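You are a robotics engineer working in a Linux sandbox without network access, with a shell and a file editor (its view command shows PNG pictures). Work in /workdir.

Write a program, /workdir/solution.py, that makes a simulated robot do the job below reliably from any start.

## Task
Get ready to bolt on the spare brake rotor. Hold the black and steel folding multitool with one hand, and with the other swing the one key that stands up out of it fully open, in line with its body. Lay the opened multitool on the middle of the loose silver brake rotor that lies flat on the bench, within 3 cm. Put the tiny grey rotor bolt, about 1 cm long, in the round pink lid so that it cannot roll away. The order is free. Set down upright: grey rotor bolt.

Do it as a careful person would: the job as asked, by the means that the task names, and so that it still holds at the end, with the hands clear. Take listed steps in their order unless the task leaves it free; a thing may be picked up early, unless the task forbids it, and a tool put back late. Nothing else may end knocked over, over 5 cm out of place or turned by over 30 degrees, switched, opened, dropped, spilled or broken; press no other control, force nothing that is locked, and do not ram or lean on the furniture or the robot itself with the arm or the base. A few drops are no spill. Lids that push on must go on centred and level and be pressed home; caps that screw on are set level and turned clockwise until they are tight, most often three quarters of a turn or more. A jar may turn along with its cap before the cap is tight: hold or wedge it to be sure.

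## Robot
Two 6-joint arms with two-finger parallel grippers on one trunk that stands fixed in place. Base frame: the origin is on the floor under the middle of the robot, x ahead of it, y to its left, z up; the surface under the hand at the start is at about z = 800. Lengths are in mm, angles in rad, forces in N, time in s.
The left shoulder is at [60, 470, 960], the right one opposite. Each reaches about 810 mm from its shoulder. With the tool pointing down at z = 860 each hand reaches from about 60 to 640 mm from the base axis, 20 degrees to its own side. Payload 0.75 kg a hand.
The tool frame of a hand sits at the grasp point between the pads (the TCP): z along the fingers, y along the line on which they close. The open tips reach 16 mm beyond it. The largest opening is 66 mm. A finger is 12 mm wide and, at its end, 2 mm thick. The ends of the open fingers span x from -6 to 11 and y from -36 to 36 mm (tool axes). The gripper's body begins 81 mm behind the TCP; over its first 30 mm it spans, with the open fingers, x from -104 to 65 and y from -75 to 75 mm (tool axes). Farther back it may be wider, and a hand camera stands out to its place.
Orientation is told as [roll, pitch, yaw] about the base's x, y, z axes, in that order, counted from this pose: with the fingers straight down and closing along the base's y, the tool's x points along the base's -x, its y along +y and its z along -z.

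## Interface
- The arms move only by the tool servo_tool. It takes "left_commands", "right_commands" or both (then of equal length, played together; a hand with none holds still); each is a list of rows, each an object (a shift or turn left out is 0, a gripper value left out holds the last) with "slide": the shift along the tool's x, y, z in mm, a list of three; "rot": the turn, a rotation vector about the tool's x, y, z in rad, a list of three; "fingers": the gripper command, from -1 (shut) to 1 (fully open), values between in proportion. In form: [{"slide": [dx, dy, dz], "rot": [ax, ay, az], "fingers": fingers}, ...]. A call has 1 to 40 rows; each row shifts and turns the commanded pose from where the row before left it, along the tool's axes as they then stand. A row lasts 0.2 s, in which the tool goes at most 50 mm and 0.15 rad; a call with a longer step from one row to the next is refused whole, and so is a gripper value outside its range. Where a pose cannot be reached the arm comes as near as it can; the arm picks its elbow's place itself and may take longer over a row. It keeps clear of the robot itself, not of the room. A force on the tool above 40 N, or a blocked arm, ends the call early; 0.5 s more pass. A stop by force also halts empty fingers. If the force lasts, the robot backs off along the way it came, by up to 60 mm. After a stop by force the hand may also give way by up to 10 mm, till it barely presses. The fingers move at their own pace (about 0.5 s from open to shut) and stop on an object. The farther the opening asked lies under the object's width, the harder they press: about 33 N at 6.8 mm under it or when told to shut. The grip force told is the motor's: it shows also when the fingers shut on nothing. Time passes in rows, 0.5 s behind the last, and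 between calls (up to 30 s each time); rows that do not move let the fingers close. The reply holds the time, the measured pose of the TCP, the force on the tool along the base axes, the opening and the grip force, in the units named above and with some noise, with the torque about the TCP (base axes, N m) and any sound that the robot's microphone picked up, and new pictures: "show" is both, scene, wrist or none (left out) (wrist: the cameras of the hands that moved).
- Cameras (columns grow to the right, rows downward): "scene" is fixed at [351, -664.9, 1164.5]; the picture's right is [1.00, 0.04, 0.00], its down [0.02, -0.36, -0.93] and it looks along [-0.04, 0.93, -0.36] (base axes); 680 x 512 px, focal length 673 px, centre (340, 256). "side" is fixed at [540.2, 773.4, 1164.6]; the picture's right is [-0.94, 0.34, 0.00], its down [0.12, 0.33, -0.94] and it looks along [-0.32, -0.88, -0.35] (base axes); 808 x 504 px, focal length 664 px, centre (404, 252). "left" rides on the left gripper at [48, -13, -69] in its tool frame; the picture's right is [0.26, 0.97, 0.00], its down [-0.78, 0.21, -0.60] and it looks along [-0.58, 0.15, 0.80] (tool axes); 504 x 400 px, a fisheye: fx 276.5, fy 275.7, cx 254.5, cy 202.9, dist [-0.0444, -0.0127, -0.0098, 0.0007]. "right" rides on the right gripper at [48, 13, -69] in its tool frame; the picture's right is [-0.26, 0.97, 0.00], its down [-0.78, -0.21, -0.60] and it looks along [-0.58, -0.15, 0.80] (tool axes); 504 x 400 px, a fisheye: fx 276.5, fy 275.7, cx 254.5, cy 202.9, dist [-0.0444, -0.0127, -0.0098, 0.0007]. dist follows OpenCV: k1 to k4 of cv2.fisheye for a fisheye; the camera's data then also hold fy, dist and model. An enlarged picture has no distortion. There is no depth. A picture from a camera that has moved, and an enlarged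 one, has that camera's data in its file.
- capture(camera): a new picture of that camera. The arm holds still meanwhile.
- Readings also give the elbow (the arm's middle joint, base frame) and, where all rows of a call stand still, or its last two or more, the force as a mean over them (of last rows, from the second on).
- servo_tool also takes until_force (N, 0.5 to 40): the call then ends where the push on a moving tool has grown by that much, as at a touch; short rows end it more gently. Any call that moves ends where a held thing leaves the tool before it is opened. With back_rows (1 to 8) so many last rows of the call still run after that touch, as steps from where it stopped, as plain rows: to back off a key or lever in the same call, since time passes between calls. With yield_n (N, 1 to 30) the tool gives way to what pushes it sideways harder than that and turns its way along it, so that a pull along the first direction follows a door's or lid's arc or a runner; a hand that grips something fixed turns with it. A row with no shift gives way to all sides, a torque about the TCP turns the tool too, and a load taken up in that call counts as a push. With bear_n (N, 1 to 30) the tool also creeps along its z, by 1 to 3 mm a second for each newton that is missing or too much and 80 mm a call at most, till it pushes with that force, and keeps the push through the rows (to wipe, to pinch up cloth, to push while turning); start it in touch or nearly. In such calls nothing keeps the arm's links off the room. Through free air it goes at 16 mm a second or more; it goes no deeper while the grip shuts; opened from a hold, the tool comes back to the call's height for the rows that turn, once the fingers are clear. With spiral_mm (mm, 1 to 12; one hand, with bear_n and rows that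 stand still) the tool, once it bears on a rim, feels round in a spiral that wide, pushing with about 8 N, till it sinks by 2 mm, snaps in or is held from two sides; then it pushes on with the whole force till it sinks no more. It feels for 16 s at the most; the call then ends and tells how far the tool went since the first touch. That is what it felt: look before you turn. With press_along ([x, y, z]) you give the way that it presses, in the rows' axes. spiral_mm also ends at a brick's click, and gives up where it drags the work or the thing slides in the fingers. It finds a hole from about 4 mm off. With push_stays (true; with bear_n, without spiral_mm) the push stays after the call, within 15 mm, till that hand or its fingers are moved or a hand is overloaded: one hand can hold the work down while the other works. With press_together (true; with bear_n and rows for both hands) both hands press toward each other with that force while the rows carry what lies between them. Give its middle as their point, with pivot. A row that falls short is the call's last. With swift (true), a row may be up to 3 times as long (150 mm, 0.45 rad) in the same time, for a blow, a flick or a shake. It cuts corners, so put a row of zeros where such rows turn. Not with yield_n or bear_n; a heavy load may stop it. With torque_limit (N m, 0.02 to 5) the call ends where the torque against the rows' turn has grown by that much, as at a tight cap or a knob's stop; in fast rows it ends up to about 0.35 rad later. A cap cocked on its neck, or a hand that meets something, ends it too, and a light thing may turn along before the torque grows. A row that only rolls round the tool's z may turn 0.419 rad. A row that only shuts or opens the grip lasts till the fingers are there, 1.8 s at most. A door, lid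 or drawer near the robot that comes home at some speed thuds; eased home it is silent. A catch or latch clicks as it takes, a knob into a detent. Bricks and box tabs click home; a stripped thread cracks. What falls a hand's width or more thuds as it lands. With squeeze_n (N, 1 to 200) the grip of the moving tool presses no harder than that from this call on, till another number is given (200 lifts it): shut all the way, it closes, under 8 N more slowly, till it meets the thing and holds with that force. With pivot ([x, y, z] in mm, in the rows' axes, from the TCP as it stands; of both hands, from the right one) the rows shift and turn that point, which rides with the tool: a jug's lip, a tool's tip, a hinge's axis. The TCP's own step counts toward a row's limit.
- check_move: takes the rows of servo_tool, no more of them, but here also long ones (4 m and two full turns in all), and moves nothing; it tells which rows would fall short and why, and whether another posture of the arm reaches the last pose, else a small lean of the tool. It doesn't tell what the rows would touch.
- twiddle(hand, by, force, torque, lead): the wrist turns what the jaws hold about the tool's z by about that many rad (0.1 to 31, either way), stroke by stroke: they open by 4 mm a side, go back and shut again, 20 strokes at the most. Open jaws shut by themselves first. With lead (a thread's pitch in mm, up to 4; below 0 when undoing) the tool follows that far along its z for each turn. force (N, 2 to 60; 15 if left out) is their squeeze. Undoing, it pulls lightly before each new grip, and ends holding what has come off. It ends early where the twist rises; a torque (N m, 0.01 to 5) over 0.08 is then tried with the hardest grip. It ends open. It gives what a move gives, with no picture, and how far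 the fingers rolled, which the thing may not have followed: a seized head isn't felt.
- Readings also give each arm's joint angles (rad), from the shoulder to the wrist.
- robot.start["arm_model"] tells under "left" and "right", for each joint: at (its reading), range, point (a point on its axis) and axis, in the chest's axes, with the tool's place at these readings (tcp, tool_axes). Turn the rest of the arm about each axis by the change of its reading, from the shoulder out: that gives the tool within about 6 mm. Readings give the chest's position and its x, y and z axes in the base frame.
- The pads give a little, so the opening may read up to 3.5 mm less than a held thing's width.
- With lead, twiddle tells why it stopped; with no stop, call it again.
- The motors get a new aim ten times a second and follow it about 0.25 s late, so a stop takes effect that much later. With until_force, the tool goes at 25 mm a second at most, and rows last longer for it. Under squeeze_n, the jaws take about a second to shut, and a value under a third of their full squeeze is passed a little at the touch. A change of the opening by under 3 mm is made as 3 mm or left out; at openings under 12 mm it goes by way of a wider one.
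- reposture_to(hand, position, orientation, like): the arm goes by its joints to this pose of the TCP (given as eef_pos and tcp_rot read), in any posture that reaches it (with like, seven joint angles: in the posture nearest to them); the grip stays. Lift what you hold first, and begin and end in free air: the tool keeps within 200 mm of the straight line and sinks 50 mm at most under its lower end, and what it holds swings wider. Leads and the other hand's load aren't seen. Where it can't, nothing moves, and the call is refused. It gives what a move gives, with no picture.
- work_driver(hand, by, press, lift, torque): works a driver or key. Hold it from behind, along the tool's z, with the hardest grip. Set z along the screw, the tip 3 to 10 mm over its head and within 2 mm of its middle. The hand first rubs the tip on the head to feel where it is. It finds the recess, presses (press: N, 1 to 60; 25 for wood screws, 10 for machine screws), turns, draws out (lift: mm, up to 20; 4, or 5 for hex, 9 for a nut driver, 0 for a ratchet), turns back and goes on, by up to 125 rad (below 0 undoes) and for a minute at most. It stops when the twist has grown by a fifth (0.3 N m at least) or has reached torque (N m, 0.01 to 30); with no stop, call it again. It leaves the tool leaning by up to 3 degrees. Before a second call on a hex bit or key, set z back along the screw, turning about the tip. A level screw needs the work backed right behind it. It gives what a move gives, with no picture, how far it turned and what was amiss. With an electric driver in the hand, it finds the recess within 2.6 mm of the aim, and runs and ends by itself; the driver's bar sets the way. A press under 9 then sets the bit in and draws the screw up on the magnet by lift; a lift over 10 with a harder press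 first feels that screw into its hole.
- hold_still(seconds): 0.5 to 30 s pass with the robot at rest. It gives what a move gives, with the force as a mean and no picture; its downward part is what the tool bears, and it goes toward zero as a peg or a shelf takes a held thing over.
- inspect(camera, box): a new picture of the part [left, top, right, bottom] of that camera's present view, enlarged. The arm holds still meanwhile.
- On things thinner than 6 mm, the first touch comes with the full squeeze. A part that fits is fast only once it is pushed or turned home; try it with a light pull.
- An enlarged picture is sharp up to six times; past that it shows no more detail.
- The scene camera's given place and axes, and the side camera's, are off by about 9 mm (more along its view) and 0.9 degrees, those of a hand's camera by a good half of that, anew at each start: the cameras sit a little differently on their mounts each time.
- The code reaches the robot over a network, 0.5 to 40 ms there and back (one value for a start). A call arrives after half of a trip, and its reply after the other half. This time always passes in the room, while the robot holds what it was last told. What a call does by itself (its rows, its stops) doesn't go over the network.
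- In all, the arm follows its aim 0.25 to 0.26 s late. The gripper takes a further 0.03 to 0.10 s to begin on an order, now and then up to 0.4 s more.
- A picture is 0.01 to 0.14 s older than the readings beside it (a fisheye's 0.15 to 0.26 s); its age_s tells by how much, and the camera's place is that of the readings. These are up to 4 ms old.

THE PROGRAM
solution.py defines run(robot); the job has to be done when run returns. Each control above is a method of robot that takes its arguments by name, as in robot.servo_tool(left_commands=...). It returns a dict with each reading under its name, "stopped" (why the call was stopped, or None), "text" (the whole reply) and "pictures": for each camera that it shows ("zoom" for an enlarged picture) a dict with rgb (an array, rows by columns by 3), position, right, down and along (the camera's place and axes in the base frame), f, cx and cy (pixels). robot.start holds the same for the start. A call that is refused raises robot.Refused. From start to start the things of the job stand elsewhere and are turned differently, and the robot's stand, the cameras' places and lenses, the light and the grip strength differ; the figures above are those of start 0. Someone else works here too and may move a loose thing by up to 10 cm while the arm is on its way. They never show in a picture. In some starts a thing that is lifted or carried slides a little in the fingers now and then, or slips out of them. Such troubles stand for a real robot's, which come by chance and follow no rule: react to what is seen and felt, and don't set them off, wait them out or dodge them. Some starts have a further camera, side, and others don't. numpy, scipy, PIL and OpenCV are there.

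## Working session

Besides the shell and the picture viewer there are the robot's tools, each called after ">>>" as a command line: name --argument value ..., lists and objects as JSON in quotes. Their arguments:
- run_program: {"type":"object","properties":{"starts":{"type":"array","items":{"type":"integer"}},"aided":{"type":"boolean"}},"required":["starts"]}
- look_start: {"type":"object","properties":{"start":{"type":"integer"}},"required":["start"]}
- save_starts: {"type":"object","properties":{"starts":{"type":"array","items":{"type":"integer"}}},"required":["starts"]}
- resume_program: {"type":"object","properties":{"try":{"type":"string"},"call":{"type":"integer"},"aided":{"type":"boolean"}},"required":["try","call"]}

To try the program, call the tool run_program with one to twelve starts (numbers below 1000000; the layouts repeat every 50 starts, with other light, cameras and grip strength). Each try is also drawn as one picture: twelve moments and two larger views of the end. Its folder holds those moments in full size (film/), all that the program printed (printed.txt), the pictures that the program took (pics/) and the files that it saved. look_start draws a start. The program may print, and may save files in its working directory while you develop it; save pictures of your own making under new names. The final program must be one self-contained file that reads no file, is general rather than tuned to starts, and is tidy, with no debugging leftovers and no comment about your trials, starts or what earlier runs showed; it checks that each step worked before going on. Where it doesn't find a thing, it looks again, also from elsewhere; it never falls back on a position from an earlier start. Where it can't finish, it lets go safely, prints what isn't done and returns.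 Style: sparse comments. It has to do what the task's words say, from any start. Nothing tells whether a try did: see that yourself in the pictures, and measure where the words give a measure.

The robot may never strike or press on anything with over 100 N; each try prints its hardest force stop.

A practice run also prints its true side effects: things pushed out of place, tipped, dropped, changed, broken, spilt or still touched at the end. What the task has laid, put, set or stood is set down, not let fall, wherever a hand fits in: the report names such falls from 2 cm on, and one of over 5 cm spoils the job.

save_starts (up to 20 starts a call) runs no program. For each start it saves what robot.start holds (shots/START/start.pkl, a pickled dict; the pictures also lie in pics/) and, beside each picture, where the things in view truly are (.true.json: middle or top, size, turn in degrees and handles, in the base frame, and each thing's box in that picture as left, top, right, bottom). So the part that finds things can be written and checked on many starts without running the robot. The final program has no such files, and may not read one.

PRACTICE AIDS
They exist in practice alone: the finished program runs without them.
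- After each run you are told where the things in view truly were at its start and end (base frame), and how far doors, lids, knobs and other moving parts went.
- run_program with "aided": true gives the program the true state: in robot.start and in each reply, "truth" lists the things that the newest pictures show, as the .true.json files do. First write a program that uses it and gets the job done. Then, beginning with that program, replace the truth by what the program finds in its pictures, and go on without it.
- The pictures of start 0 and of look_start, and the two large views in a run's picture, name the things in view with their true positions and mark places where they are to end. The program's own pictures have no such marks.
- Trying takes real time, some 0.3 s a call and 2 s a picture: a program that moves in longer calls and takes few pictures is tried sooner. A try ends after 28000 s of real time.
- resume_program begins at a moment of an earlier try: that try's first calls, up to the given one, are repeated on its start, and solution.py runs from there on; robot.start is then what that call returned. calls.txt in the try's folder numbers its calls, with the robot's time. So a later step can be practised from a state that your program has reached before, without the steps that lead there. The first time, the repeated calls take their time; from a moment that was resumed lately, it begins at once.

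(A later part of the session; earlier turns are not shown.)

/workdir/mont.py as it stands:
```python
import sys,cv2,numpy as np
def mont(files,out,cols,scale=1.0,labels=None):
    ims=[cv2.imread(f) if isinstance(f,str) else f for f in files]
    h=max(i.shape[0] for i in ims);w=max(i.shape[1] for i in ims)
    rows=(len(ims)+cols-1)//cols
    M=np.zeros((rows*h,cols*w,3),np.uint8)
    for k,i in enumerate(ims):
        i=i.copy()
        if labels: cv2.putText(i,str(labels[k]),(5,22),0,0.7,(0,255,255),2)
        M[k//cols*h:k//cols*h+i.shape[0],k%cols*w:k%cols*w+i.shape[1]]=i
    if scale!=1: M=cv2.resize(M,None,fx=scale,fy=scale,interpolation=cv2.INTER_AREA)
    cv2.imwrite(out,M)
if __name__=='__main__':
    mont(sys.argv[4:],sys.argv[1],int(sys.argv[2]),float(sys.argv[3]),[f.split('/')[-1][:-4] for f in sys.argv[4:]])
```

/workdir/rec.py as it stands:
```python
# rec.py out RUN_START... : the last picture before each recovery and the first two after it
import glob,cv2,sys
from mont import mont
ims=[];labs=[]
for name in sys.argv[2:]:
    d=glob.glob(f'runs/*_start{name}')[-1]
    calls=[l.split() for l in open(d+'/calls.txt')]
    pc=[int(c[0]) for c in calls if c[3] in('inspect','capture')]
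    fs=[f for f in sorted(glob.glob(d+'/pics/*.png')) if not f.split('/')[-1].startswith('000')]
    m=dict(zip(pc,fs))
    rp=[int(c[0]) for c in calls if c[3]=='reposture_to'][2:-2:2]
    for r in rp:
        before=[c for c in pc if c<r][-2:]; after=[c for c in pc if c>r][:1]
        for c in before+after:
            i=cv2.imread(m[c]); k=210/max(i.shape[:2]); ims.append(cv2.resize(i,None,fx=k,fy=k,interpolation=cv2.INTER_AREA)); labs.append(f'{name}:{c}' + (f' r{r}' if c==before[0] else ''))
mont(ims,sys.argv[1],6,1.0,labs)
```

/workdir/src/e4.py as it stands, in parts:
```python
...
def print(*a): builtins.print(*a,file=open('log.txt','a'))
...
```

```bash
cd /workdir; for d in runs/053_start* runs/054_start*; do echo "${d#runs/} printed=$(wc -c < $d/printed.txt) $(grep reposture $d/calls.txt | cut -d' ' -f1 | tr '\n' ' ')"; done
```

```text
053_start483 printed=0 1 2 220 222 
053_start485 printed=0 1 2 252 254 
053_start486 printed=0 1 2 87 89 224 228 320 322 
053_start487 printed=0 1 2 233 235 
053_start488 printed=0 1 2 232 234 
053_start489 printed=0 1 2 245 247 
053_start491 printed=0 1 2 226 228 
054_start492 printed=0 1 2 234 236 
054_start493 printed=0 1 2 219 221 
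054_start494 printed=0 1 2 30 32 221 223 
054_start495 printed=0 1 2 29 31 209 211 
054_start497 printed=0 1 2 228 230 
054_start498 printed=0 1 2 218 220 
054_start499 printed=0 1 2 197 199 
```

```bash
cd /workdir && cmp solution.py solution_v50.py && echo same; for x in "050_start423 148 156" "050_start429 164 177" "051_start453 82 92" "052_start468 187 192" "052_start470 91 101" "052_start477 77 87" "052_start482 96 104" "052_start482 217 222" "052_start482 278 284" "053_start486 78 88" "053_start486 218 225"; do set -- $x; echo "$1: $(sed -n "$2,$3p" runs/$1/calls.txt | awk '{printf "%s@%s:%s ",$1,$2,substr($4,1,3)}')"; done; python3 rec.py v/a.png 472 494 495 486
```

```text
same
050_start423: 148@229.6:ser 149@234.3:ser 150@234.4:cap 151@237.0:ser 152@238.2:ser 153@240.9:ser 154@242.2:ser 155@242.9:rep 156@244.4:ser 
050_start429: 164@247.0:ser 165@247.0:cap 166@250.2:ser 167@252.3:ser 168@254.5:ser 169@255.6:ser 170@257.5:ser 171@259.1:ser 172@261.2:ser 173@262.4:ser 174@263.5:ser 175@268.9:ser 176@269.6:rep 177@270.9:ser 
051_start453: 82@132.1:ser 83@132.1:cap 84@135.1:ser 85@137.9:ser 86@140.1:ser 87@142.5:ser 88@144.1:ser 89@146.2:ser 90@151.2:ser 91@152.0:rep 92@153.3:ser 
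052_start468: 187@292.7:ser 188@292.8:ins 189@295.1:ser 190@296.4:ser 191@297.2:rep 192@298.7:ser 
052_start470: 91@146.0:ser 92@146.1:cap 93@148.9:ser 94@149.8:ser 95@151.0:ser 96@152.9:ser 97@155.1:ser 98@157.2:ser 99@158.6:ser 100@159.3:rep 101@160.8:ser 
052_start477: 77@110.2:ser 78@110.2:ins 79@112.8:ser 80@115.3:ser 81@117.5:ser 82@120.0:ser 83@121.8:ser 84@123.7:ser 85@128.9:ser 86@129.6:rep 87@130.9:ser 
052_start482: 96@147.4:ser 97@147.5:ins 98@150.1:ser 99@151.1:ser 100@153.6:ser 101@155.7:ser 102@157.0:ser 103@157.8:rep 104@159.7:ser 
052_start482: 217@345.7:ser 218@345.8:cap 219@348.3:ser 220@349.7:ser 221@350.4:rep 222@352.0:ser 
052_start482: 278@450.3:ser 279@450.4:cap 280@452.9:ser 281@454.5:ser 282@455.9:ser 283@456.6:rep 284@458.6:ser 
053_start486: 78@114.0:ser 79@114.0:cap 80@116.9:ser 81@118.0:ser 82@120.7:ser 83@123.0:ser 84@124.9:ser 85@127.0:ser 86@132.2:ser 87@132.9:rep 88@134.2:ser 
053_start486: 218@338.5:cap 219@340.1:ser 220@344.8:ser 221@344.8:cap 222@347.4:ser 223@348.7:ser 224@349.4:rep 225@350.9:ser 
```

View /workdir/v/a.png

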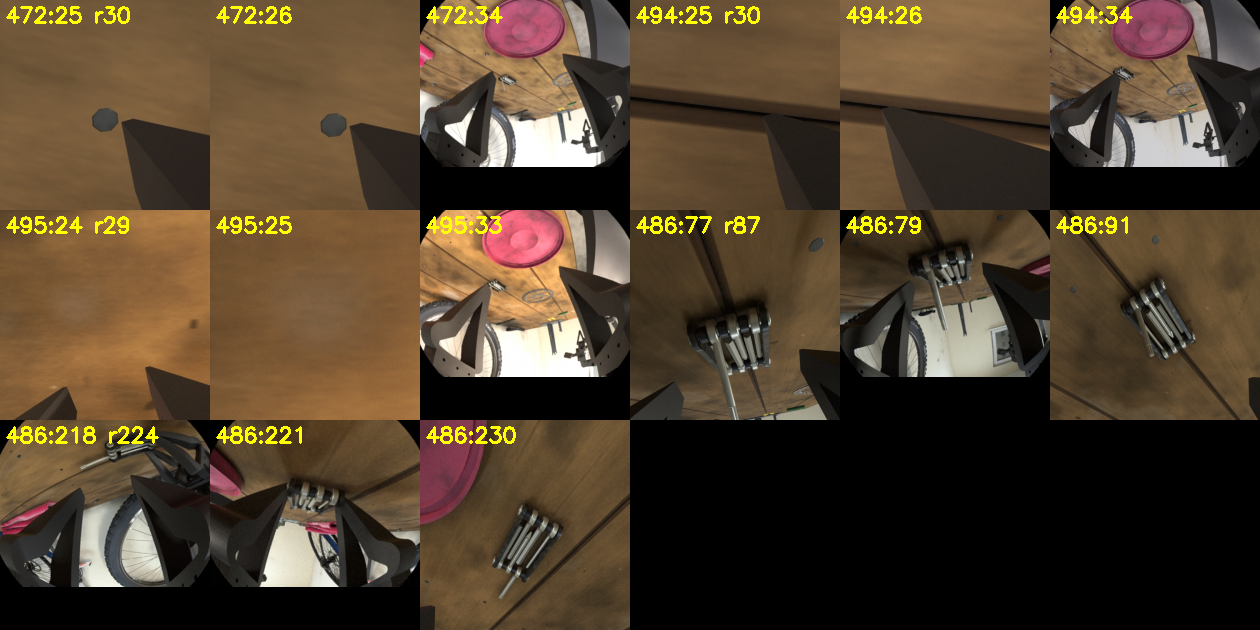

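```bash
cd /workdir && cat > solution.py <<'EOF'
def run(robot):
    s = robot.start
    print("STOPPED:", s.get("stopped"), "| widths", s["left_gripper_width"], s["right_gripper_width"])
    print([line for line in s["text"].splitlines() if not line.startswith(("left_", "right_", "chest"))])
EOF
echo "NOTE: solution.py is a throwaway; restore with: cp solution_v50.py solution.py" > RESTORE.txt
```

```text
(no output)
```

>>> resume_program --try "052_start482" --call 219

```text
start 482: the program ran to its end; ended at 348 s after 0 calls; force stops 0; side effects: none; picture: runs/055_start482/film.png
truly, at the start (base frame, mm): folding multitool middle [527.0, 50.0, 807.0], turned -90.0 degrees; star key middle [535.0, 24.0, 821.0], turned to 70.0 degrees (shut 0.0, open 180.0); slotted brake rotor middle [377.0, 326.0, 801.0], turned -80.0 degrees; spare bolt middle [335.0, -198.0, 805.0], turned 173.0 degrees; pink lid top [347.0, 14.0, 802.0], turned -173.0 degrees; pink tub lid middle [347.0, 14.0, 806.0], turned -173.0 degrees; three millimetre key middle [514.0, 31.0, 807.0], turned to -0.0 degrees (shut 0.0, open 180.0); cross-head key middle [524.0, 32.0, 807.0], turned to -0.0 degrees (shut 0.0, open 180.0); four millimetre key middle [519.0, 65.0, 807.0], turned to -0.0 degrees (shut 0.0, open 180.0); five millimetre key middle [530.0, 63.0, 807.0], turned to -0.0 degrees (shut 0.0, open 180.0); thinnest hex key middle [540.0, 72.0, 807.0], turned to -0.0 degrees (shut 0.0, open 180.0)
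truly, at the end (base frame, mm): folding multitool middle [504.0, -6.0, 807.0], turned -90.0 degrees; star key middle [512.0, -52.0, 809.0], turned to 173.5 degrees (shut 0.0, open 180.0); slotted brake rotor middle [377.0, 326.0, 801.0], turned -80.0 degrees; spare bolt middle [333.0, -7.0, 807.0], turned -142.0 degrees; pink lid top [347.0, 15.0, 802.0], turned -173.0 degrees; four millimetre key middle [496.0, 9.0, 807.0], turned to 0.0 degrees (shut 0.0, open 180.0); five millimetre key middle [507.0, 7.0, 807.0], turned to 0.0 degrees (shut 0.0, open 180.0); thinnest hex key middle [518.0, 16.0, 807.0], turned to 0.0 degrees (shut 0.0, open 180.0); cross-head key middle [501.0, -24.0, 807.0], turned to 0.0 degrees (shut 0.0, open 180.0); three millimetre key middle [491.0, -25.0, 807.0], turned to -0.0 degrees (shut 0.0, open 180.0); pink tub lid middle [347.0, 15.0, 806.0], turned -173.0 degrees; pink rag middle [624.0, -374.0, 816.0], its own corners [[625.0, -223.0, 803.0], [603.0, -474.0, 803.0], [606.0, -517.0, 806.0], [737.0, -308.0, 808.0]], 38% lying open; combination pliers middle [761.0, -307.0, 805.0], turned -173.0 degrees; grey shop towel middle [379.0, -750.0, 806.0], its own corners [[238.0, -599.0, 805.0], [252.0, -896.0, 803.0], [507.0, -900.0, 807.0], [518.0, -603.0, 803.0]], 89% lying open; pliers handle middle [758.0, -325.0, 805.0], turned to 0.0 degrees (shut 0.0, open 32.0)
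truly, parts that move: star key turns from 0 (shut) to 180 (open) degrees: 70 at the start, 69.9 to 180 on the way, 173.5 at the end; three millimetre key turns from 0 (shut) to 180 (open) degrees: -0 at the start, -0 to -0 on the way, -0 at the end; cross-head key turns from 0 (shut) to 180 (open) degrees: -0 at the start, -0 to -0 on the way, 0 at the end; four millimetre key turns from 0 (shut) to 180 (open) degrees: -0 at the start, -0 to -0 on the way, 0 at the end; five millimetre key turns from 0 (shut) to 180 (open) degrees: -0 at the start, -0 to -0 on the way, 0 at the end; thinnest hex key turns from 0 (shut) to 180 (open) degrees: -0 at the start, -0 to -0 on the way, 0 at the end; pliers handle turns from 0 (shut) to 32 (open) degrees: 0 at the start, 0 to 0 on the way, 0 at the end
STOPPED: stopped in row 8 (left hand): the held thing left the tool; the commanded pose is now the measured one | widths 0.0 65.9
['time_s: 348.3', "left joints allow a turn about the tool's z of: [1.571, -4.363]", 'stopped in row 8 (left hand): the held thing left the tool; the commanded pose is now the measured one']
```

>>> resume_program --try "051_start453" --call 87

```text
start 453: the program ran to its end; ended at 143 s after 0 calls; force stops 0; side effects: none; picture: runs/056_start453/film.png
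truly, at the start (base frame, mm): folding multitool middle [494.0, -88.0, 807.0], turned -90.0 degrees; star key middle [502.0, -114.0, 821.0], turned to 70.0 degrees (shut 0.0, open 180.0); slotted brake rotor middle [368.0, 246.0, 801.0], turned 33.0 degrees; spare bolt middle [517.0, -155.0, 805.0], turned -79.0 degrees; pink lid top [317.0, -81.0, 802.0], turned -163.0 degrees; pink tub lid middle [317.0, -81.0, 806.0], turned -163.0 degrees; three millimetre key middle [480.0, -107.0, 807.0], turned to -0.0 degrees (shut 0.0, open 180.0); cross-head key middle [491.0, -106.0, 807.0], turned to -0.0 degrees (shut 0.0, open 180.0); four millimetre key middle [486.0, -73.0, 807.0], turned to -0.0 degrees (shut 0.0, open 180.0); five millimetre key middle [497.0, -75.0, 807.0], turned to -0.0 degrees (shut 0.0, open 180.0); thinnest hex key middle [507.0, -66.0, 807.0], turned to -0.0 degrees (shut 0.0, open 180.0); pink rag middle [624.0, -374.0, 816.0], its own corners [[625.0, -224.0, 803.0], [603.0, -474.0, 803.0], [605.0, -517.0, 806.0], [737.0, -309.0, 808.0]], 38% lying open; combination pliers middle [761.0, -307.0, 805.0], turned -173.0 degrees
truly, at the end (base frame, mm): folding multitool middle [479.0, -45.0, 807.0], turned -100.0 degrees; star key middle [483.0, -71.0, 821.0], turned to 69.0 degrees (shut 0.0, open 180.0); slotted brake rotor middle [368.0, 246.0, 801.0], turned 33.0 degrees; spare bolt middle [304.0, -99.0, 807.0], turned 34.0 degrees; pink lid top [317.0, -81.0, 802.0], turned -163.0 degrees; five millimetre key middle [484.0, -33.0, 807.0], turned to -0.0 degrees (shut 0.0, open 180.0); thinnest hex key middle [496.0, -26.0, 807.0], turned to -0.0 degrees (shut 0.0, open 180.0); four millimetre key middle [473.0, -28.0, 807.0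], turned to -0.0 degrees (shut 0.0, open 180.0); cross-head key middle [473.0, -62.0, 807.0], turned to -0.0 degrees (shut 0.0, open 180.0); three millimetre key middle [462.0, -61.0, 807.0], turned to -0.0 degrees (shut 0.0, open 180.0); pink tub lid middle [317.0, -81.0, 806.0], turned -163.0 degrees; pink rag middle [624.0, -374.0, 816.0], its own corners [[625.0, -224.0, 803.0], [603.0, -474.0, 803.0], [605.0, -517.0, 806.0], [737.0, -309.0, 808.0]], 38% lying open
truly, parts that move: star key turns from 0 (shut) to 180 (open) degrees: 70 at the start, 69 to 70 on the way, 69 at the end; three millimetre key turns from 0 (shut) to 180 (open) degrees: -0 at the start, -0 to -0 on the way, -0 at the end; cross-head key turns from 0 (shut) to 180 (open) degrees: -0 at the start, -0 to -0 on the way, -0 at the end; four millimetre key turns from 0 (shut) to 180 (open) degrees: -0 at the start, -0 to -0 on the way, -0 at the end; five millimetre key turns from 0 (shut) to 180 (open) degrees: -0 at the start, -0 to -0 on the way, -0 at the end; thinnest hex key turns from 0 (shut) to 180 (open) degrees: -0 at the start, -0 to -0 on the way, -0 at the end; pliers handle turns from 0 (shut) to 32 (open) degrees: 0 at the start, 0 to 0 on the way, 0 at the end
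STOPPED: stopped in row 7 (right hand): the held thing left the tool; the commanded pose is now the measured one | widths 66.0 0.0
['time_s: 142.5', "right joints allow a turn about the tool's z of: [4.538, -1.396]", 'stopped in row 7 (right hand): the held thing left the tool; the commanded pose is now the measured one']
```

>>> resume_program --try "050_start429" --call 169

```text
start 429: the program ran to its end; ended at 256 s after 0 calls; force stops 0; side effects: multitool is still touched; picture: runs/057_start429/film.png
truly, at the start (base frame, mm): folding multitool middle [563.0, -10.0, 807.0], turned -90.0 degrees; star key middle [571.0, -36.0, 821.0], turned to 70.0 degrees (shut 0.0, open 180.0); slotted brake rotor middle [401.0, 286.0, 801.0], turned -25.0 degrees; spare bolt middle [433.0, -269.0, 805.0], turned -91.0 degrees; pink lid top [378.0, -46.0, 802.0], turned 148.0 degrees; pink tub lid middle [378.0, -46.0, 806.0], turned 148.0 degrees; four millimetre key middle [555.0, 5.0, 807.0], turned to -0.0 degrees (shut 0.0, open 180.0); five millimetre key middle [566.0, 3.0, 807.0], turned to -0.0 degrees (shut 0.0, open 180.0); three millimetre key middle [550.0, -29.0, 807.0], turned to -0.0 degrees (shut 0.0, open 180.0); thinnest hex key middle [576.0, 12.0, 807.0], turned to -0.0 degrees (shut 0.0, open 180.0); cross-head key middle [560.0, -28.0, 807.0], turned to -0.0 degrees (shut 0.0, open 180.0)
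truly, at the end (base frame, mm): folding multitool middle [562.0, -10.0, 823.0], turned -110.0 degrees; star key middle [560.0, -37.0, 837.0], turned to 70.0 degrees (shut 0.0, open 180.0); slotted brake rotor middle [401.0, 286.0, 801.0], turned -25.0 degrees; spare bolt middle [360.0, -61.0, 807.0], turned -115.0 degrees; pink lid top [377.0, -46.0, 802.0], turned 148.0 degrees; cross-head key middle [553.0, -26.0, 823.0], turned to -0.0 degrees (shut 0.0, open 180.0); three millimetre key middle [543.0, -23.0, 823.0], turned to -0.0 degrees (shut 0.0, open 180.0); five millimetre key middle [569.0, 1.0, 823.0], turned to -0.0 degrees (shut 0.0, open 180.0); four millimetre key middle [560.0, 7.0, 823.0], turned to -0.0 degrees (shut 0.0, open 180.0); thinnest hex key middle [582.0, 6.0, 823.0], turned to -0.0 degrees (shut 0.0, open 180.0); pink tub lid middle [377.0, -46.0, 806.0], turned 148.0 degrees; combination pliers middle [811.0, -357.0, 805.0], turned -173.0 degrees; pink rag middle [674.0, -424.0, 816.0], its own corners [[675.0, -273.0, 803.0], [653.0, -524.0, 803.0], [656.0, -567.0, 806.0], [787.0, -358.0, 808.0]], 38% lying open; pliers handle middle [808.0, -375.0, 805.0], turned to 0.0 degrees (shut 0.0, open 32.0); green star driver middle [430.0, 829.0, 806.0], turned -90.0 degrees
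truly, parts that move: star key turns from 0 (shut) to 180 (open) degrees: 70 at the start, 70 to 70 on the way, 70 at the end; four millimetre key turns from 0 (shut) to 180 (open) degrees: -0 at the start, -0 to -0 on the way, -0 at the end; five millimetre key turns from 0 (shut) to 180 (open) degrees: -0 at the start, -0 to -0 on the way, -0 at the end; three millimetre key turns from 0 (shut) to 180 (open) degrees: -0 at the start, -0 to -0 on the way, -0 at the end; thinnest hex key turns from 0 (shut) to 180 (open) degrees: -0 at the start, -0 to -0 on the way, -0 at the end; cross-head key turns from 0 (shut) to 180 (open) degrees: -0 at the start, -0 to -0 on the way, -0 at the end; pliers handle turns from 0 (shut) to 32 (open) degrees: 0 at the start, 0 to 0 on the way, 0 at the end
STOPPED: None | widths 66.0 38.4
['time_s: 255.6', "right joints allow a turn about the tool's z of: [4.189, -1.745]"]
```

```bash
cd /workdir && cp solution_v50.py solution.py && rm RESTORE.txt && cmp solution.py runs/054_start499/solution.py && echo restored; for d in $(ls -d runs/05[5-9]*); do echo $d; cat $d/printed.txt | cut -c1-400; done
```

```text
restored
runs/055_start482
STOPPED: stopped in row 8 (left hand): the held thing left the tool; the commanded pose is now the measured one | widths 0.0 65.9
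['time_s: 348.3', "left joints allow a turn about the tool's z of: [1.571, -4.363]", 'stopped in row 8 (left hand): the held thing left the tool; the commanded pose is now the measured one']
runs/056_start453
STOPPED: stopped in row 7 (right hand): the held thing left the tool; the commanded pose is now the measured one | widths 66.0 0.0
['time_s: 142.5', "right joints allow a turn about the tool's z of: [4.538, -1.396]", 'stopped in row 7 (right hand): the held thing left the tool; the commanded pose is now the measured one']
runs/057_start429
STOPPED: None | widths 66.0 38.4
['time_s: 255.6', "right joints allow a turn about the tool's z of: [4.189, -1.745]"]
```

```bash
cd /workdir && cat > solution.py <<'EOF'
def run(robot):
    s = robot.start
    print("STOPPED:", s.get("stopped"), "| widths", s["left_gripper_width"], s["right_gripper_width"])
EOF
echo "NOTE: solution.py is a throwaway; restore with: cp solution_v50.py solution.py" > RESTORE.txt
```

```text
(no output)
```

>>> resume_program --try "050_start429" --call 172

```text
start 429: the program ran to its end; ended at 261 s after 0 calls; force stops 0; side effects: none; picture: runs/058_start429/film.png
truly, at the start (base frame, mm): folding multitool middle [563.0, -10.0, 807.0], turned -90.0 degrees; star key middle [571.0, -36.0, 821.0], turned to 70.0 degrees (shut 0.0, open 180.0); slotted brake rotor middle [401.0, 286.0, 801.0], turned -25.0 degrees; spare bolt middle [433.0, -269.0, 805.0], turned -91.0 degrees; pink lid top [378.0, -46.0, 802.0], turned 148.0 degrees; pink tub lid middle [378.0, -46.0, 806.0], turned 148.0 degrees; four millimetre key middle [555.0, 5.0, 807.0], turned to -0.0 degrees (shut 0.0, open 180.0); five millimetre key middle [566.0, 3.0, 807.0], turned to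 -0.0 degrees (shut 0.0, open 180.0); three millimetre key middle [550.0, -29.0, 807.0], turned to -0.0 degrees (shut 0.0, open 180.0); thinnest hex key middle [576.0, 12.0, 807.0], turned to -0.0 degrees (shut 0.0, open 180.0); cross-head key middle [560.0, -28.0, 807.0], turned to -0.0 degrees (shut 0.0, open 180.0)
truly, at the end (base frame, mm): folding multitool middle [520.0, -5.0, 807.0], turned -102.0 degrees; star key middle [522.0, -32.0, 821.0], turned to 69.6 degrees (shut 0.0, open 180.0); slotted brake rotor middle [401.0, 286.0, 801.0], turned -25.0 degrees; spare bolt middle [360.0, -61.0, 807.0], turned -115.0 degrees; pink lid top [377.0, -46.0, 802.0], turned 148.0 degrees; cross-head key middle [514.0, -22.0, 807.0], turned to -0.0 degrees (shut 0.0, open 180.0); three millimetre key middle [503.0, -21.0, 807.0], turned to -0.0 degrees (shut 0.0, open 180.0); five millimetre key middle [525.0, 6.0, 807.0], turned to -0.0 degrees (shut 0.0, open 180.0); four millimetre key middle [515.0, 11.0, 807.0], turned to -0.0 degrees (shut 0.0, open 180.0); thinnest hex key middle [538.0, 13.0, 807.0], turned to -0.0 degrees (shut 0.0, open 180.0); pink tub lid middle [377.0, -46.0, 806.0], turned 148.0 degrees; pink rag middle [674.0, -424.0, 816.0], its own corners [[675.0, -273.0, 803.0], [653.0, -524.0, 803.0], [656.0, -567.0, 806.0], [787.0, -358.0, 808.0]], 38% lying open; combination pliers middle [811.0, -357.0, 805.0], turned -173.0 degrees; pliers handle middle [808.0, -375.0, 805.0], turned to 0.0 degrees (shut 0.0, open 32.0); green star driver middle [430.0, 829.0, 806.0], turned -90.0 degrees
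truly, parts that move: star key turns from 0 (shut) to 180 (open) degrees: 70 at the start, 69.6 to 70 on the way, 69.6 at the end; four millimetre key turns from 0 (shut) to 180 (open) degrees: -0 at the start, -0 to -0 on the way, -0 at the end; five millimetre key turns from 0 (shut) to 180 (open) degrees: -0 at the start, -0 to -0 on the way, -0 at the end; three millimetre key turns from 0 (shut) to 180 (open) degrees: -0 at the start, -0 to -0 on the way, -0 at the end; thinnest hex key turns from 0 (shut) to 180 (open) degrees: -0 at the start, -0 to -0 on the way, -0 at the end; cross-head key turns from 0 (shut) to 180 (open) degrees: -0 at the start, -0 to -0 on the way, -0 at the end; pliers handle turns from 0 (shut) to 32 (open) degrees: 0 at the start, 0 to 0 on the way, 0 at the end
STOPPED: None | widths 66.0 15.7
```

>>> resume_program --try "050_start423" --call 153

```text
start 423: the program ran to its end; ended at 241 s after 0 calls; force stops 0; side effects: none; picture: runs/059_start423/film.png
truly, at the start (base frame, mm): folding multitool middle [475.0, -40.0, 807.0], turned -90.0 degrees; star key middle [483.0, -66.0, 821.0], turned to 70.0 degrees (shut 0.0, open 180.0); slotted brake rotor middle [358.0, 249.0, 801.0], turned 179.0 degrees; spare bolt middle [531.0, -205.0, 805.0], turned -162.0 degrees; pink lid top [320.0, -53.0, 802.0], turned 5.0 degrees; pink tub lid middle [320.0, -53.0, 806.0], turned 5.0 degrees; three millimetre key middle [462.0, -59.0, 807.0], turned to -0.0 degrees (shut 0.0, open 180.0); four millimetre key middle [467.0, -25.0, 807.0], turned to -0.0 degrees (shut 0.0, open 180.0); cross-head key middle [472.0, -58.0, 807.0], turned to -0.0 degrees (shut 0.0, open 180.0); five millimetre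 key middle [478.0, -27.0, 807.0], turned to -0.0 degrees (shut 0.0, open 180.0); thinnest hex key middle [488.0, -18.0, 807.0], turned to -0.0 degrees (shut 0.0, open 180.0)
truly, at the end (base frame, mm): folding multitool middle [466.0, -18.0, 807.0], turned -92.0 degrees; star key middle [473.0, -63.0, 810.0], turned to 169.0 degrees (shut 0.0, open 180.0); slotted brake rotor middle [358.0, 249.0, 801.0], turned 179.0 degrees; spare bolt middle [309.0, -70.0, 807.0], turned -137.0 degrees; pink lid top [320.0, -52.0, 802.0], turned 5.0 degrees; four millimetre key middle [459.0, -2.0, 807.0], turned to 0.0 degrees (shut 0.0, open 180.0); thinnest hex key middle [480.0, 4.0, 807.0], turned to 0.0 degrees (shut 0.0, open 180.0); five millimetre key middle [469.0, -5.0, 807.0], turned to 0.0 degrees (shut 0.0, open 180.0); cross-head key middle [463.0, -35.0, 807.0], turned to 0.0 degrees (shut 0.0, open 180.0); three millimetre key middle [452.0, -36.0, 807.0], turned to -0.0 degrees (shut 0.0, open 180.0); pink tub lid middle [320.0, -52.0, 806.0], turned 5.0 degrees; pink rag middle [624.0, -424.0, 816.0], its own corners [[625.0, -273.0, 803.0], [603.0, -524.0, 803.0], [606.0, -567.0, 806.0], [737.0, -358.0, 808.0]], 38% lying open
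truly, parts that move: star key turns from 0 (shut) to 180 (open) degrees: 70 at the start, 70 to 180 on the way, 169 at the end; three millimetre key turns from 0 (shut) to 180 (open) degrees: -0 at the start, -0 to -0 on the way, -0 at the end; four millimetre key turns from 0 (shut) to 180 (open) degrees: -0 at the start, -0 to -0 on the way, 0 at the end; cross-head key turns from 0 (shut) to 180 (open) degrees: -0 at the start, -0 to -0 on the way, 0 at the end; five millimetre key turns from 0 (shut) to 180 (open) degrees: -0 at the start, -0 to -0 on the way, 0 at the end; thinnest hex key turns from 0 (shut) to 180 (open) degrees: -0 at the start, -0 to -0 on the way, 0 at the end; pliers handle turns from 0 (shut) to 32 (open) degrees: 0 at the start, 0 to 0 on the way, 0 at the end
STOPPED: stopped in row 8 (left hand): the held thing left the tool; the commanded pose is now the measured one | widths 0.0 65.7
```

>>> resume_program --try "052_start468" --call 189

```text
start 468: the program ran to its end; ended at 295 s after 0 calls; force stops 0; side effects: none; picture: runs/060_start468/film.png
truly, at the start (base frame, mm): folding multitool middle [537.0, -31.0, 807.0], turned -90.0 degrees; star key middle [545.0, -57.0, 821.0], turned to 70.0 degrees (shut 0.0, open 180.0); slotted brake rotor middle [362.0, 235.0, 801.0], turned 119.0 degrees; spare bolt middle [470.0, -228.0, 805.0], turned 118.0 degrees; pink lid top [311.0, -240.0, 802.0], turned 92.0 degrees; pink tub lid middle [311.0, -240.0, 806.0], turned 92.0 degrees; three millimetre key middle [523.0, -50.0, 807.0], turned to -0.0 degrees (shut 0.0, open 180.0); cross-head key middle [534.0, -49.0, 807.0], turned to -0.0 degrees (shut 0.0, open 180.0); four millimetre key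 middle [529.0, -16.0, 807.0], turned to -0.0 degrees (shut 0.0, open 180.0); five millimetre key middle [540.0, -19.0, 807.0], turned to -0.0 degrees (shut 0.0, open 180.0); thinnest hex key middle [550.0, -10.0, 807.0], turned to -0.0 degrees (shut 0.0, open 180.0); pink rag middle [624.0, -474.0, 816.0], its own corners [[625.0, -324.0, 803.0], [603.0, -574.0, 803.0], [605.0, -617.0, 806.0], [737.0, -409.0, 808.0]], 38% lying open
truly, at the end (base frame, mm): folding multitool middle [493.0, -15.0, 807.0], turned -91.0 degrees; star key middle [501.0, -60.0, 809.0], turned to 173.6 degrees (shut 0.0, open 180.0); slotted brake rotor middle [362.0, 235.0, 801.0], turned 119.0 degrees; spare bolt middle [297.0, -253.0, 807.0], turned 128.0 degrees; pink lid top [311.0, -240.0, 802.0], turned 92.0 degrees; four millimetre key middle [485.0, 1.0, 807.0], turned to 0.0 degrees (shut 0.0, open 180.0); thinnest hex key middle [507.0, 7.0, 807.0], turned to 0.0 degrees (shut 0.0, open 180.0); five millimetre key middle [496.0, -2.0, 807.0], turned to 0.0 degrees (shut 0.0, open 180.0); cross-head key middle [491.0, -32.0, 807.0], turned to 0.0 degrees (shut 0.0, open 180.0); three millimetre key middle [480.0, -34.0, 807.0], turned to -0.0 degrees (shut 0.0, open 180.0); pink tub lid middle [311.0, -240.0, 806.0], turned 92.0 degrees; pink rag middle [624.0, -474.0, 816.0], its own corners [[625.0, -324.0, 803.0], [603.0, -574.0, 803.0], [605.0, -617.0, 806.0], [737.0, -409.0, 808.0]], 38% lying open; cable adjuster middle [819.0, -251.0, 804.0], turned 132.0 degrees
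truly, parts that move: star key turns from 0 (shut) to 180 (open) degrees: 70 at the start, 70 to 180 on the way, 173.6 at the end; three millimetre key turns from 0 (shut) to 180 (open) degrees: -0 at the start, -0 to -0 on the way, -0 at the end; cross-head key turns from 0 (shut) to 180 (open) degrees: -0 at the start, -0 to -0 on the way, 0 at the end; four millimetre key turns from 0 (shut) to 180 (open) degrees: -0 at the start, -0 to -0 on the way, 0 at the end; five millimetre key turns from 0 (shut) to 180 (open) degrees: -0 at the start, -0 to -0 on the way, 0 at the end; thinnest hex key turns from 0 (shut) to 180 (open) degrees: -0 at the start, -0 to -0 on the way, 0 at the end; pliers handle turns from 0 (shut) to 32 (open) degrees: 0 at the start, 0 to 0 on the way, 0 at the end
STOPPED: stopped in row 7 (left hand): the held thing left the tool; the commanded pose is now the measured one | widths 0.0 65.9
```

>>> resume_program --try "052_start470" --call 98

```text
start 470: the program ran to its end; ended at 157 s after 0 calls; force stops 0; side effects: none; picture: runs/061_start470/film.png
truly, at the start (base frame, mm): folding multitool middle [536.0, 49.0, 807.0], turned -90.0 degrees; star key middle [544.0, 23.0, 821.0], turned to 70.0 degrees (shut 0.0, open 180.0); slotted brake rotor middle [399.0, 251.0, 801.0], turned 58.0 degrees; spare bolt middle [506.0, -171.0, 805.0], turned -112.0 degrees; pink lid top [365.0, -166.0, 802.0], turned -90.0 degrees; pink tub lid middle [365.0, -166.0, 806.0], turned -90.0 degrees; four millimetre key middle [528.0, 64.0, 807.0], turned to -0.0 degrees (shut 0.0, open 180.0); three millimetre key middle [523.0, 30.0, 807.0], turned to -0.0 degrees (shut 0.0, open 180.0); five millimetre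 key middle [539.0, 62.0, 807.0], turned to -0.0 degrees (shut 0.0, open 180.0); cross-head key middle [533.0, 31.0, 807.0], turned to -0.0 degrees (shut 0.0, open 180.0); thinnest hex key middle [549.0, 71.0, 807.0], turned to -0.0 degrees (shut 0.0, open 180.0)
truly, at the end (base frame, mm): folding multitool middle [511.0, 31.0, 807.0], turned -84.0 degrees; star key middle [521.0, 6.0, 821.0], turned to 69.0 degrees (shut 0.0, open 180.0); slotted brake rotor middle [399.0, 251.0, 801.0], turned 58.0 degrees; spare bolt middle [350.0, -181.0, 807.0], turned -145.0 degrees; pink lid top [365.0, -166.0, 802.0], turned -90.0 degrees; three millimetre key middle [499.0, 10.0, 807.0], turned to -0.0 degrees (shut 0.0, open 180.0); four millimetre key middle [501.0, 45.0, 807.0], turned to -0.0 degrees (shut 0.0, open 180.0); cross-head key middle [510.0, 13.0, 807.0], turned to -0.0 degrees (shut 0.0, open 180.0); five millimetre key middle [512.0, 43.0, 807.0], turned to -0.0 degrees (shut 0.0, open 180.0); thinnest hex key middle [522.0, 54.0, 807.0], turned to -0.0 degrees (shut 0.0, open 180.0); pink tub lid middle [365.0, -166.0, 806.0], turned -90.0 degrees; pink rag middle [674.0, -474.0, 816.0], its own corners [[675.0, -323.0, 803.0], [653.0, -574.0, 803.0], [656.0, -617.0, 806.0], [787.0, -408.0, 808.0]], 38% lying open
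truly, parts that move: star key turns from 0 (shut) to 180 (open) degrees: 70 at the start, 69 to 70 on the way, 69 at the end; four millimetre key turns from 0 (shut) to 180 (open) degrees: -0 at the start, -0 to -0 on the way, -0 at the end; three millimetre key turns from 0 (shut) to 180 (open) degrees: -0 at the start, -0 to -0 on the way, -0 at the end; five millimetre key turns from 0 (shut) to 180 (open) degrees: -0 at the start, -0 to -0 on the way, -0 at the end; cross-head key turns from 0 (shut) to 180 (open) degrees: -0 at the start, -0 to -0 on the way, -0 at the end; thinnest hex key turns from 0 (shut) to 180 (open) degrees: -0 at the start, -0 to -0 on the way, -0 at the end; pliers handle turns from 0 (shut) to 32 (open) degrees: 0 at the start, 0 to 0 on the way, 0 at the end
STOPPED: stopped in row 7 (left hand): the held thing left the tool; the commanded pose is now the measured one | widths 0.0 66.0
```

>>> resume_program --try "052_start477" --call 82

```text
start 477: the program ran to its end; ended at 120 s after 0 calls; force stops 0; side effects: none; picture: runs/062_start477/film.png
truly, at the start (base frame, mm): folding multitool middle [522.0, -90.0, 807.0], turned -90.0 degrees; star key middle [530.0, -116.0, 821.0], turned to 70.0 degrees (shut 0.0, open 180.0); slotted brake rotor middle [369.0, 195.0, 801.0], turned 176.0 degrees; spare bolt middle [377.0, -306.0, 805.0], turned -149.0 degrees; pink lid top [337.0, -45.0, 802.0], turned -85.0 degrees; pink tub lid middle [337.0, -45.0, 806.0], turned -85.0 degrees; four millimetre key middle [514.0, -75.0, 807.0], turned to -0.0 degrees (shut 0.0, open 180.0); five millimetre key middle [525.0, -78.0, 807.0], turned to -0.0 degrees (shut 0.0, open 180.0); thinnest hex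 key middle [535.0, -69.0, 807.0], turned to -0.0 degrees (shut 0.0, open 180.0); three millimetre key middle [508.0, -109.0, 807.0], turned to -0.0 degrees (shut 0.0, open 180.0); cross-head key middle [519.0, -108.0, 807.0], turned to -0.0 degrees (shut 0.0, open 180.0); pink rag middle [624.0, -424.0, 816.0], its own corners [[625.0, -274.0, 803.0], [603.0, -524.0, 803.0], [605.0, -567.0, 806.0], [737.0, -359.0, 808.0]], 38% lying open
truly, at the end (base frame, mm): folding multitool middle [477.0, -37.0, 807.0], turned -93.0 degrees; star key middle [484.0, -63.0, 821.0], turned to 69.1 degrees (shut 0.0, open 180.0); slotted brake rotor middle [369.0, 195.0, 801.0], turned 176.0 degrees; spare bolt middle [324.0, -60.0, 807.0], turned -117.0 degrees; pink lid top [337.0, -45.0, 802.0], turned -85.0 degrees; thinnest hex key middle [492.0, -16.0, 807.0], turned to -0.0 degrees (shut 0.0, open 180.0); five millimetre key middle [481.0, -25.0, 807.0], turned to -0.0 degrees (shut 0.0, open 180.0); four millimetre key middle [470.0, -21.0, 807.0], turned to -0.0 degrees (shut 0.0, open 180.0); cross-head key middle [473.0, -54.0, 807.0], turned to -0.0 degrees (shut 0.0, open 180.0); three millimetre key middle [463.0, -55.0, 807.0], turned to -0.0 degrees (shut 0.0, open 180.0); pink tub lid middle [337.0, -45.0, 806.0], turned -85.0 degrees; cable adjuster middle [819.0, -201.0, 804.0], turned 132.0 degrees; pink rag middle [624.0, -424.0, 816.0], its own corners [[625.0, -274.0, 803.0], [603.0, -524.0, 803.0], [605.0, -567.0, 806.0], [737.0, -359.0, 808.0]], 38% lying open; green star driver middle [380.0, 829.0, 806.0], turned -90.0 degrees; combination pliers middle [761.0, -357.0, 805.0], turned -173.0 degrees
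truly, parts that move: star key turns from 0 (shut) to 180 (open) degrees: 70 at the start, 69.1 to 70 on the way, 69.1 at the end; four millimetre key turns from 0 (shut) to 180 (open) degrees: -0 at the start, -0 to -0 on the way, -0 at the end; five millimetre key turns from 0 (shut) to 180 (open) degrees: -0 at the start, -0 to -0 on the way, -0 at the end; thinnest hex key turns from 0 (shut) to 180 (open) degrees: -0 at the start, -0 to -0 on the way, -0 at the end; three millimetre key turns from 0 (shut) to 180 (open) degrees: -0 at the start, -0 to -0 on the way, -0 at the end; cross-head key turns from 0 (shut) to 180 (open) degrees: -0 at the start, -0 to -0 on the way, -0 at the end; pliers handle turns from 0 (shut) to 32 (open) degrees: 0 at the start, 0 to 0 on the way, 0 at the end
STOPPED: stopped in row 8 (right hand): the held thing left the tool; the commanded pose is now the measured one | widths 65.9 0.0
```

>>> resume_program --try "053_start486" --call 222

```text
start 486: the program ran to its end; ended at 347 s after 0 calls; force stops 0; side effects: none; picture: runs/063_start486/film.png
truly, at the start (base frame, mm): folding multitool middle [532.0, -66.0, 807.0], turned -90.0 degrees; star key middle [540.0, -92.0, 821.0], turned to 70.0 degrees (shut 0.0, open 180.0); slotted brake rotor middle [377.0, 248.0, 801.0], turned -177.0 degrees; spare bolt middle [417.0, -168.0, 805.0], turned 163.0 degrees; pink lid top [323.0, 18.0, 802.0], turned 70.0 degrees; pink tub lid middle [323.0, 18.0, 806.0], turned 70.0 degrees; three millimetre key middle [518.0, -85.0, 807.0], turned to -0.0 degrees (shut 0.0, open 180.0); cross-head key middle [529.0, -84.0, 807.0], turned to -0.0 degrees (shut 0.0, open 180.0); four millimetre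 key middle [524.0, -51.0, 807.0], turned to -0.0 degrees (shut 0.0, open 180.0); five millimetre key middle [535.0, -54.0, 807.0], turned to -0.0 degrees (shut 0.0, open 180.0); thinnest hex key middle [545.0, -45.0, 807.0], turned to -0.0 degrees (shut 0.0, open 180.0); pink rag middle [624.0, -374.0, 816.0], its own corners [[625.0, -224.0, 803.0], [603.0, -474.0, 803.0], [605.0, -517.0, 806.0], [737.0, -309.0, 808.0]], 38% lying open
truly, at the end (base frame, mm): folding multitool middle [486.0, -11.0, 807.0], turned -85.0 degrees; star key middle [499.0, -56.0, 807.0], turned to 180.0 degrees (shut 0.0, open 180.0); slotted brake rotor middle [377.0, 248.0, 801.0], turned -177.0 degrees; spare bolt middle [313.0, -1.0, 807.0], turned -176.0 degrees; pink lid top [323.0, 18.0, 802.0], turned 70.0 degrees; thinnest hex key middle [498.0, 11.0, 807.0], turned to -0.0 degrees (shut 0.0, open 180.0); five millimetre key middle [488.0, 1.0, 807.0], turned to -0.0 degrees (shut 0.0, open 180.0); four millimetre key middle [477.0, 3.0, 807.0], turned to -0.0 degrees (shut 0.0, open 180.0); cross-head key middle [485.0, -29.0, 807.0], turned to -0.0 degrees (shut 0.0, open 180.0); three millimetre key middle [475.0, -32.0, 807.0], turned to -0.0 degrees (shut 0.0, open 180.0); pink tub lid middle [323.0, 18.0, 806.0], turned 70.0 degrees; pink rag middle [624.0, -374.0, 816.0], its own corners [[625.0, -224.0, 803.0], [603.0, -474.0, 803.0], [605.0, -517.0, 806.0], [737.0, -309.0, 808.0]], 38% lying open; grey shop towel middle [379.0, -750.0, 806.0], its own corners [[238.0, -599.0, 805.0], [252.0, -896.0, 803.0], [507.0, -901.0, 807.0], [518.0, -603.0, 803.0]], 89% lying open; combination pliers middle [761.0, -307.0, 805.0], turned -173.0 degrees; pliers handle middle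 [757.0, -325.0, 805.0], turned to 0.0 degrees (shut 0.0, open 32.0)
truly, parts that move: star key turns from 0 (shut) to 180 (open) degrees: 70 at the start, 69.8 to 180 on the way, 180 at the end; three millimetre key turns from 0 (shut) to 180 (open) degrees: -0 at the start, -0 to -0 on the way, -0 at the end; cross-head key turns from 0 (shut) to 180 (open) degrees: -0 at the start, -0 to -0 on the way, -0 at the end; four millimetre key turns from 0 (shut) to 180 (open) degrees: -0 at the start, -0 to -0 on the way, -0 at the end; five millimetre key turns from 0 (shut) to 180 (open) degrees: -0 at the start, -0 to -0 on the way, -0 at the end; thinnest hex key turns from 0 (shut) to 180 (open) degrees: -0 at the start, -0 to -0 on the way, -0 at the end; pliers handle turns from 0 (shut) to 32 (open) degrees: 0 at the start, 0 to 0 on the way, 0 at the end
STOPPED: stopped in row 7 (left hand): the held thing left the tool; the commanded pose is now the measured one | widths 0.0 65.6
```

```bash
cd /workdir && cp solution_v50.py solution.py && rm RESTORE.txt && cmp solution.py runs/054_start499/solution.py && echo "restored: solution.py is the version that ran the 50 tries"; for d in $(ls -d runs/05[89]* runs/06*); do echo "$d $(cut -c1-160 $d/printed.txt)"; done
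```

```text
restored: solution.py is the version that ran the 50 tries
runs/058_start429 STOPPED: None | widths 66.0 15.7
runs/059_start423 STOPPED: stopped in row 8 (left hand): the held thing left the tool; the commanded pose is now the measured one | widths 0.0 65.7
runs/060_start468 STOPPED: stopped in row 7 (left hand): the held thing left the tool; the commanded pose is now the measured one | widths 0.0 65.9
runs/061_start470 STOPPED: stopped in row 7 (left hand): the held thing left the tool; the commanded pose is now the measured one | widths 0.0 66.0
runs/062_start477 STOPPED: stopped in row 8 (right hand): the held thing left the tool; the commanded pose is now the measured one | widths 65.9 0.0
runs/063_start486 STOPPED: stopped in row 7 (left hand): the held thing left the tool; the commanded pose is now the measured one | widths 0.0 65.6
```

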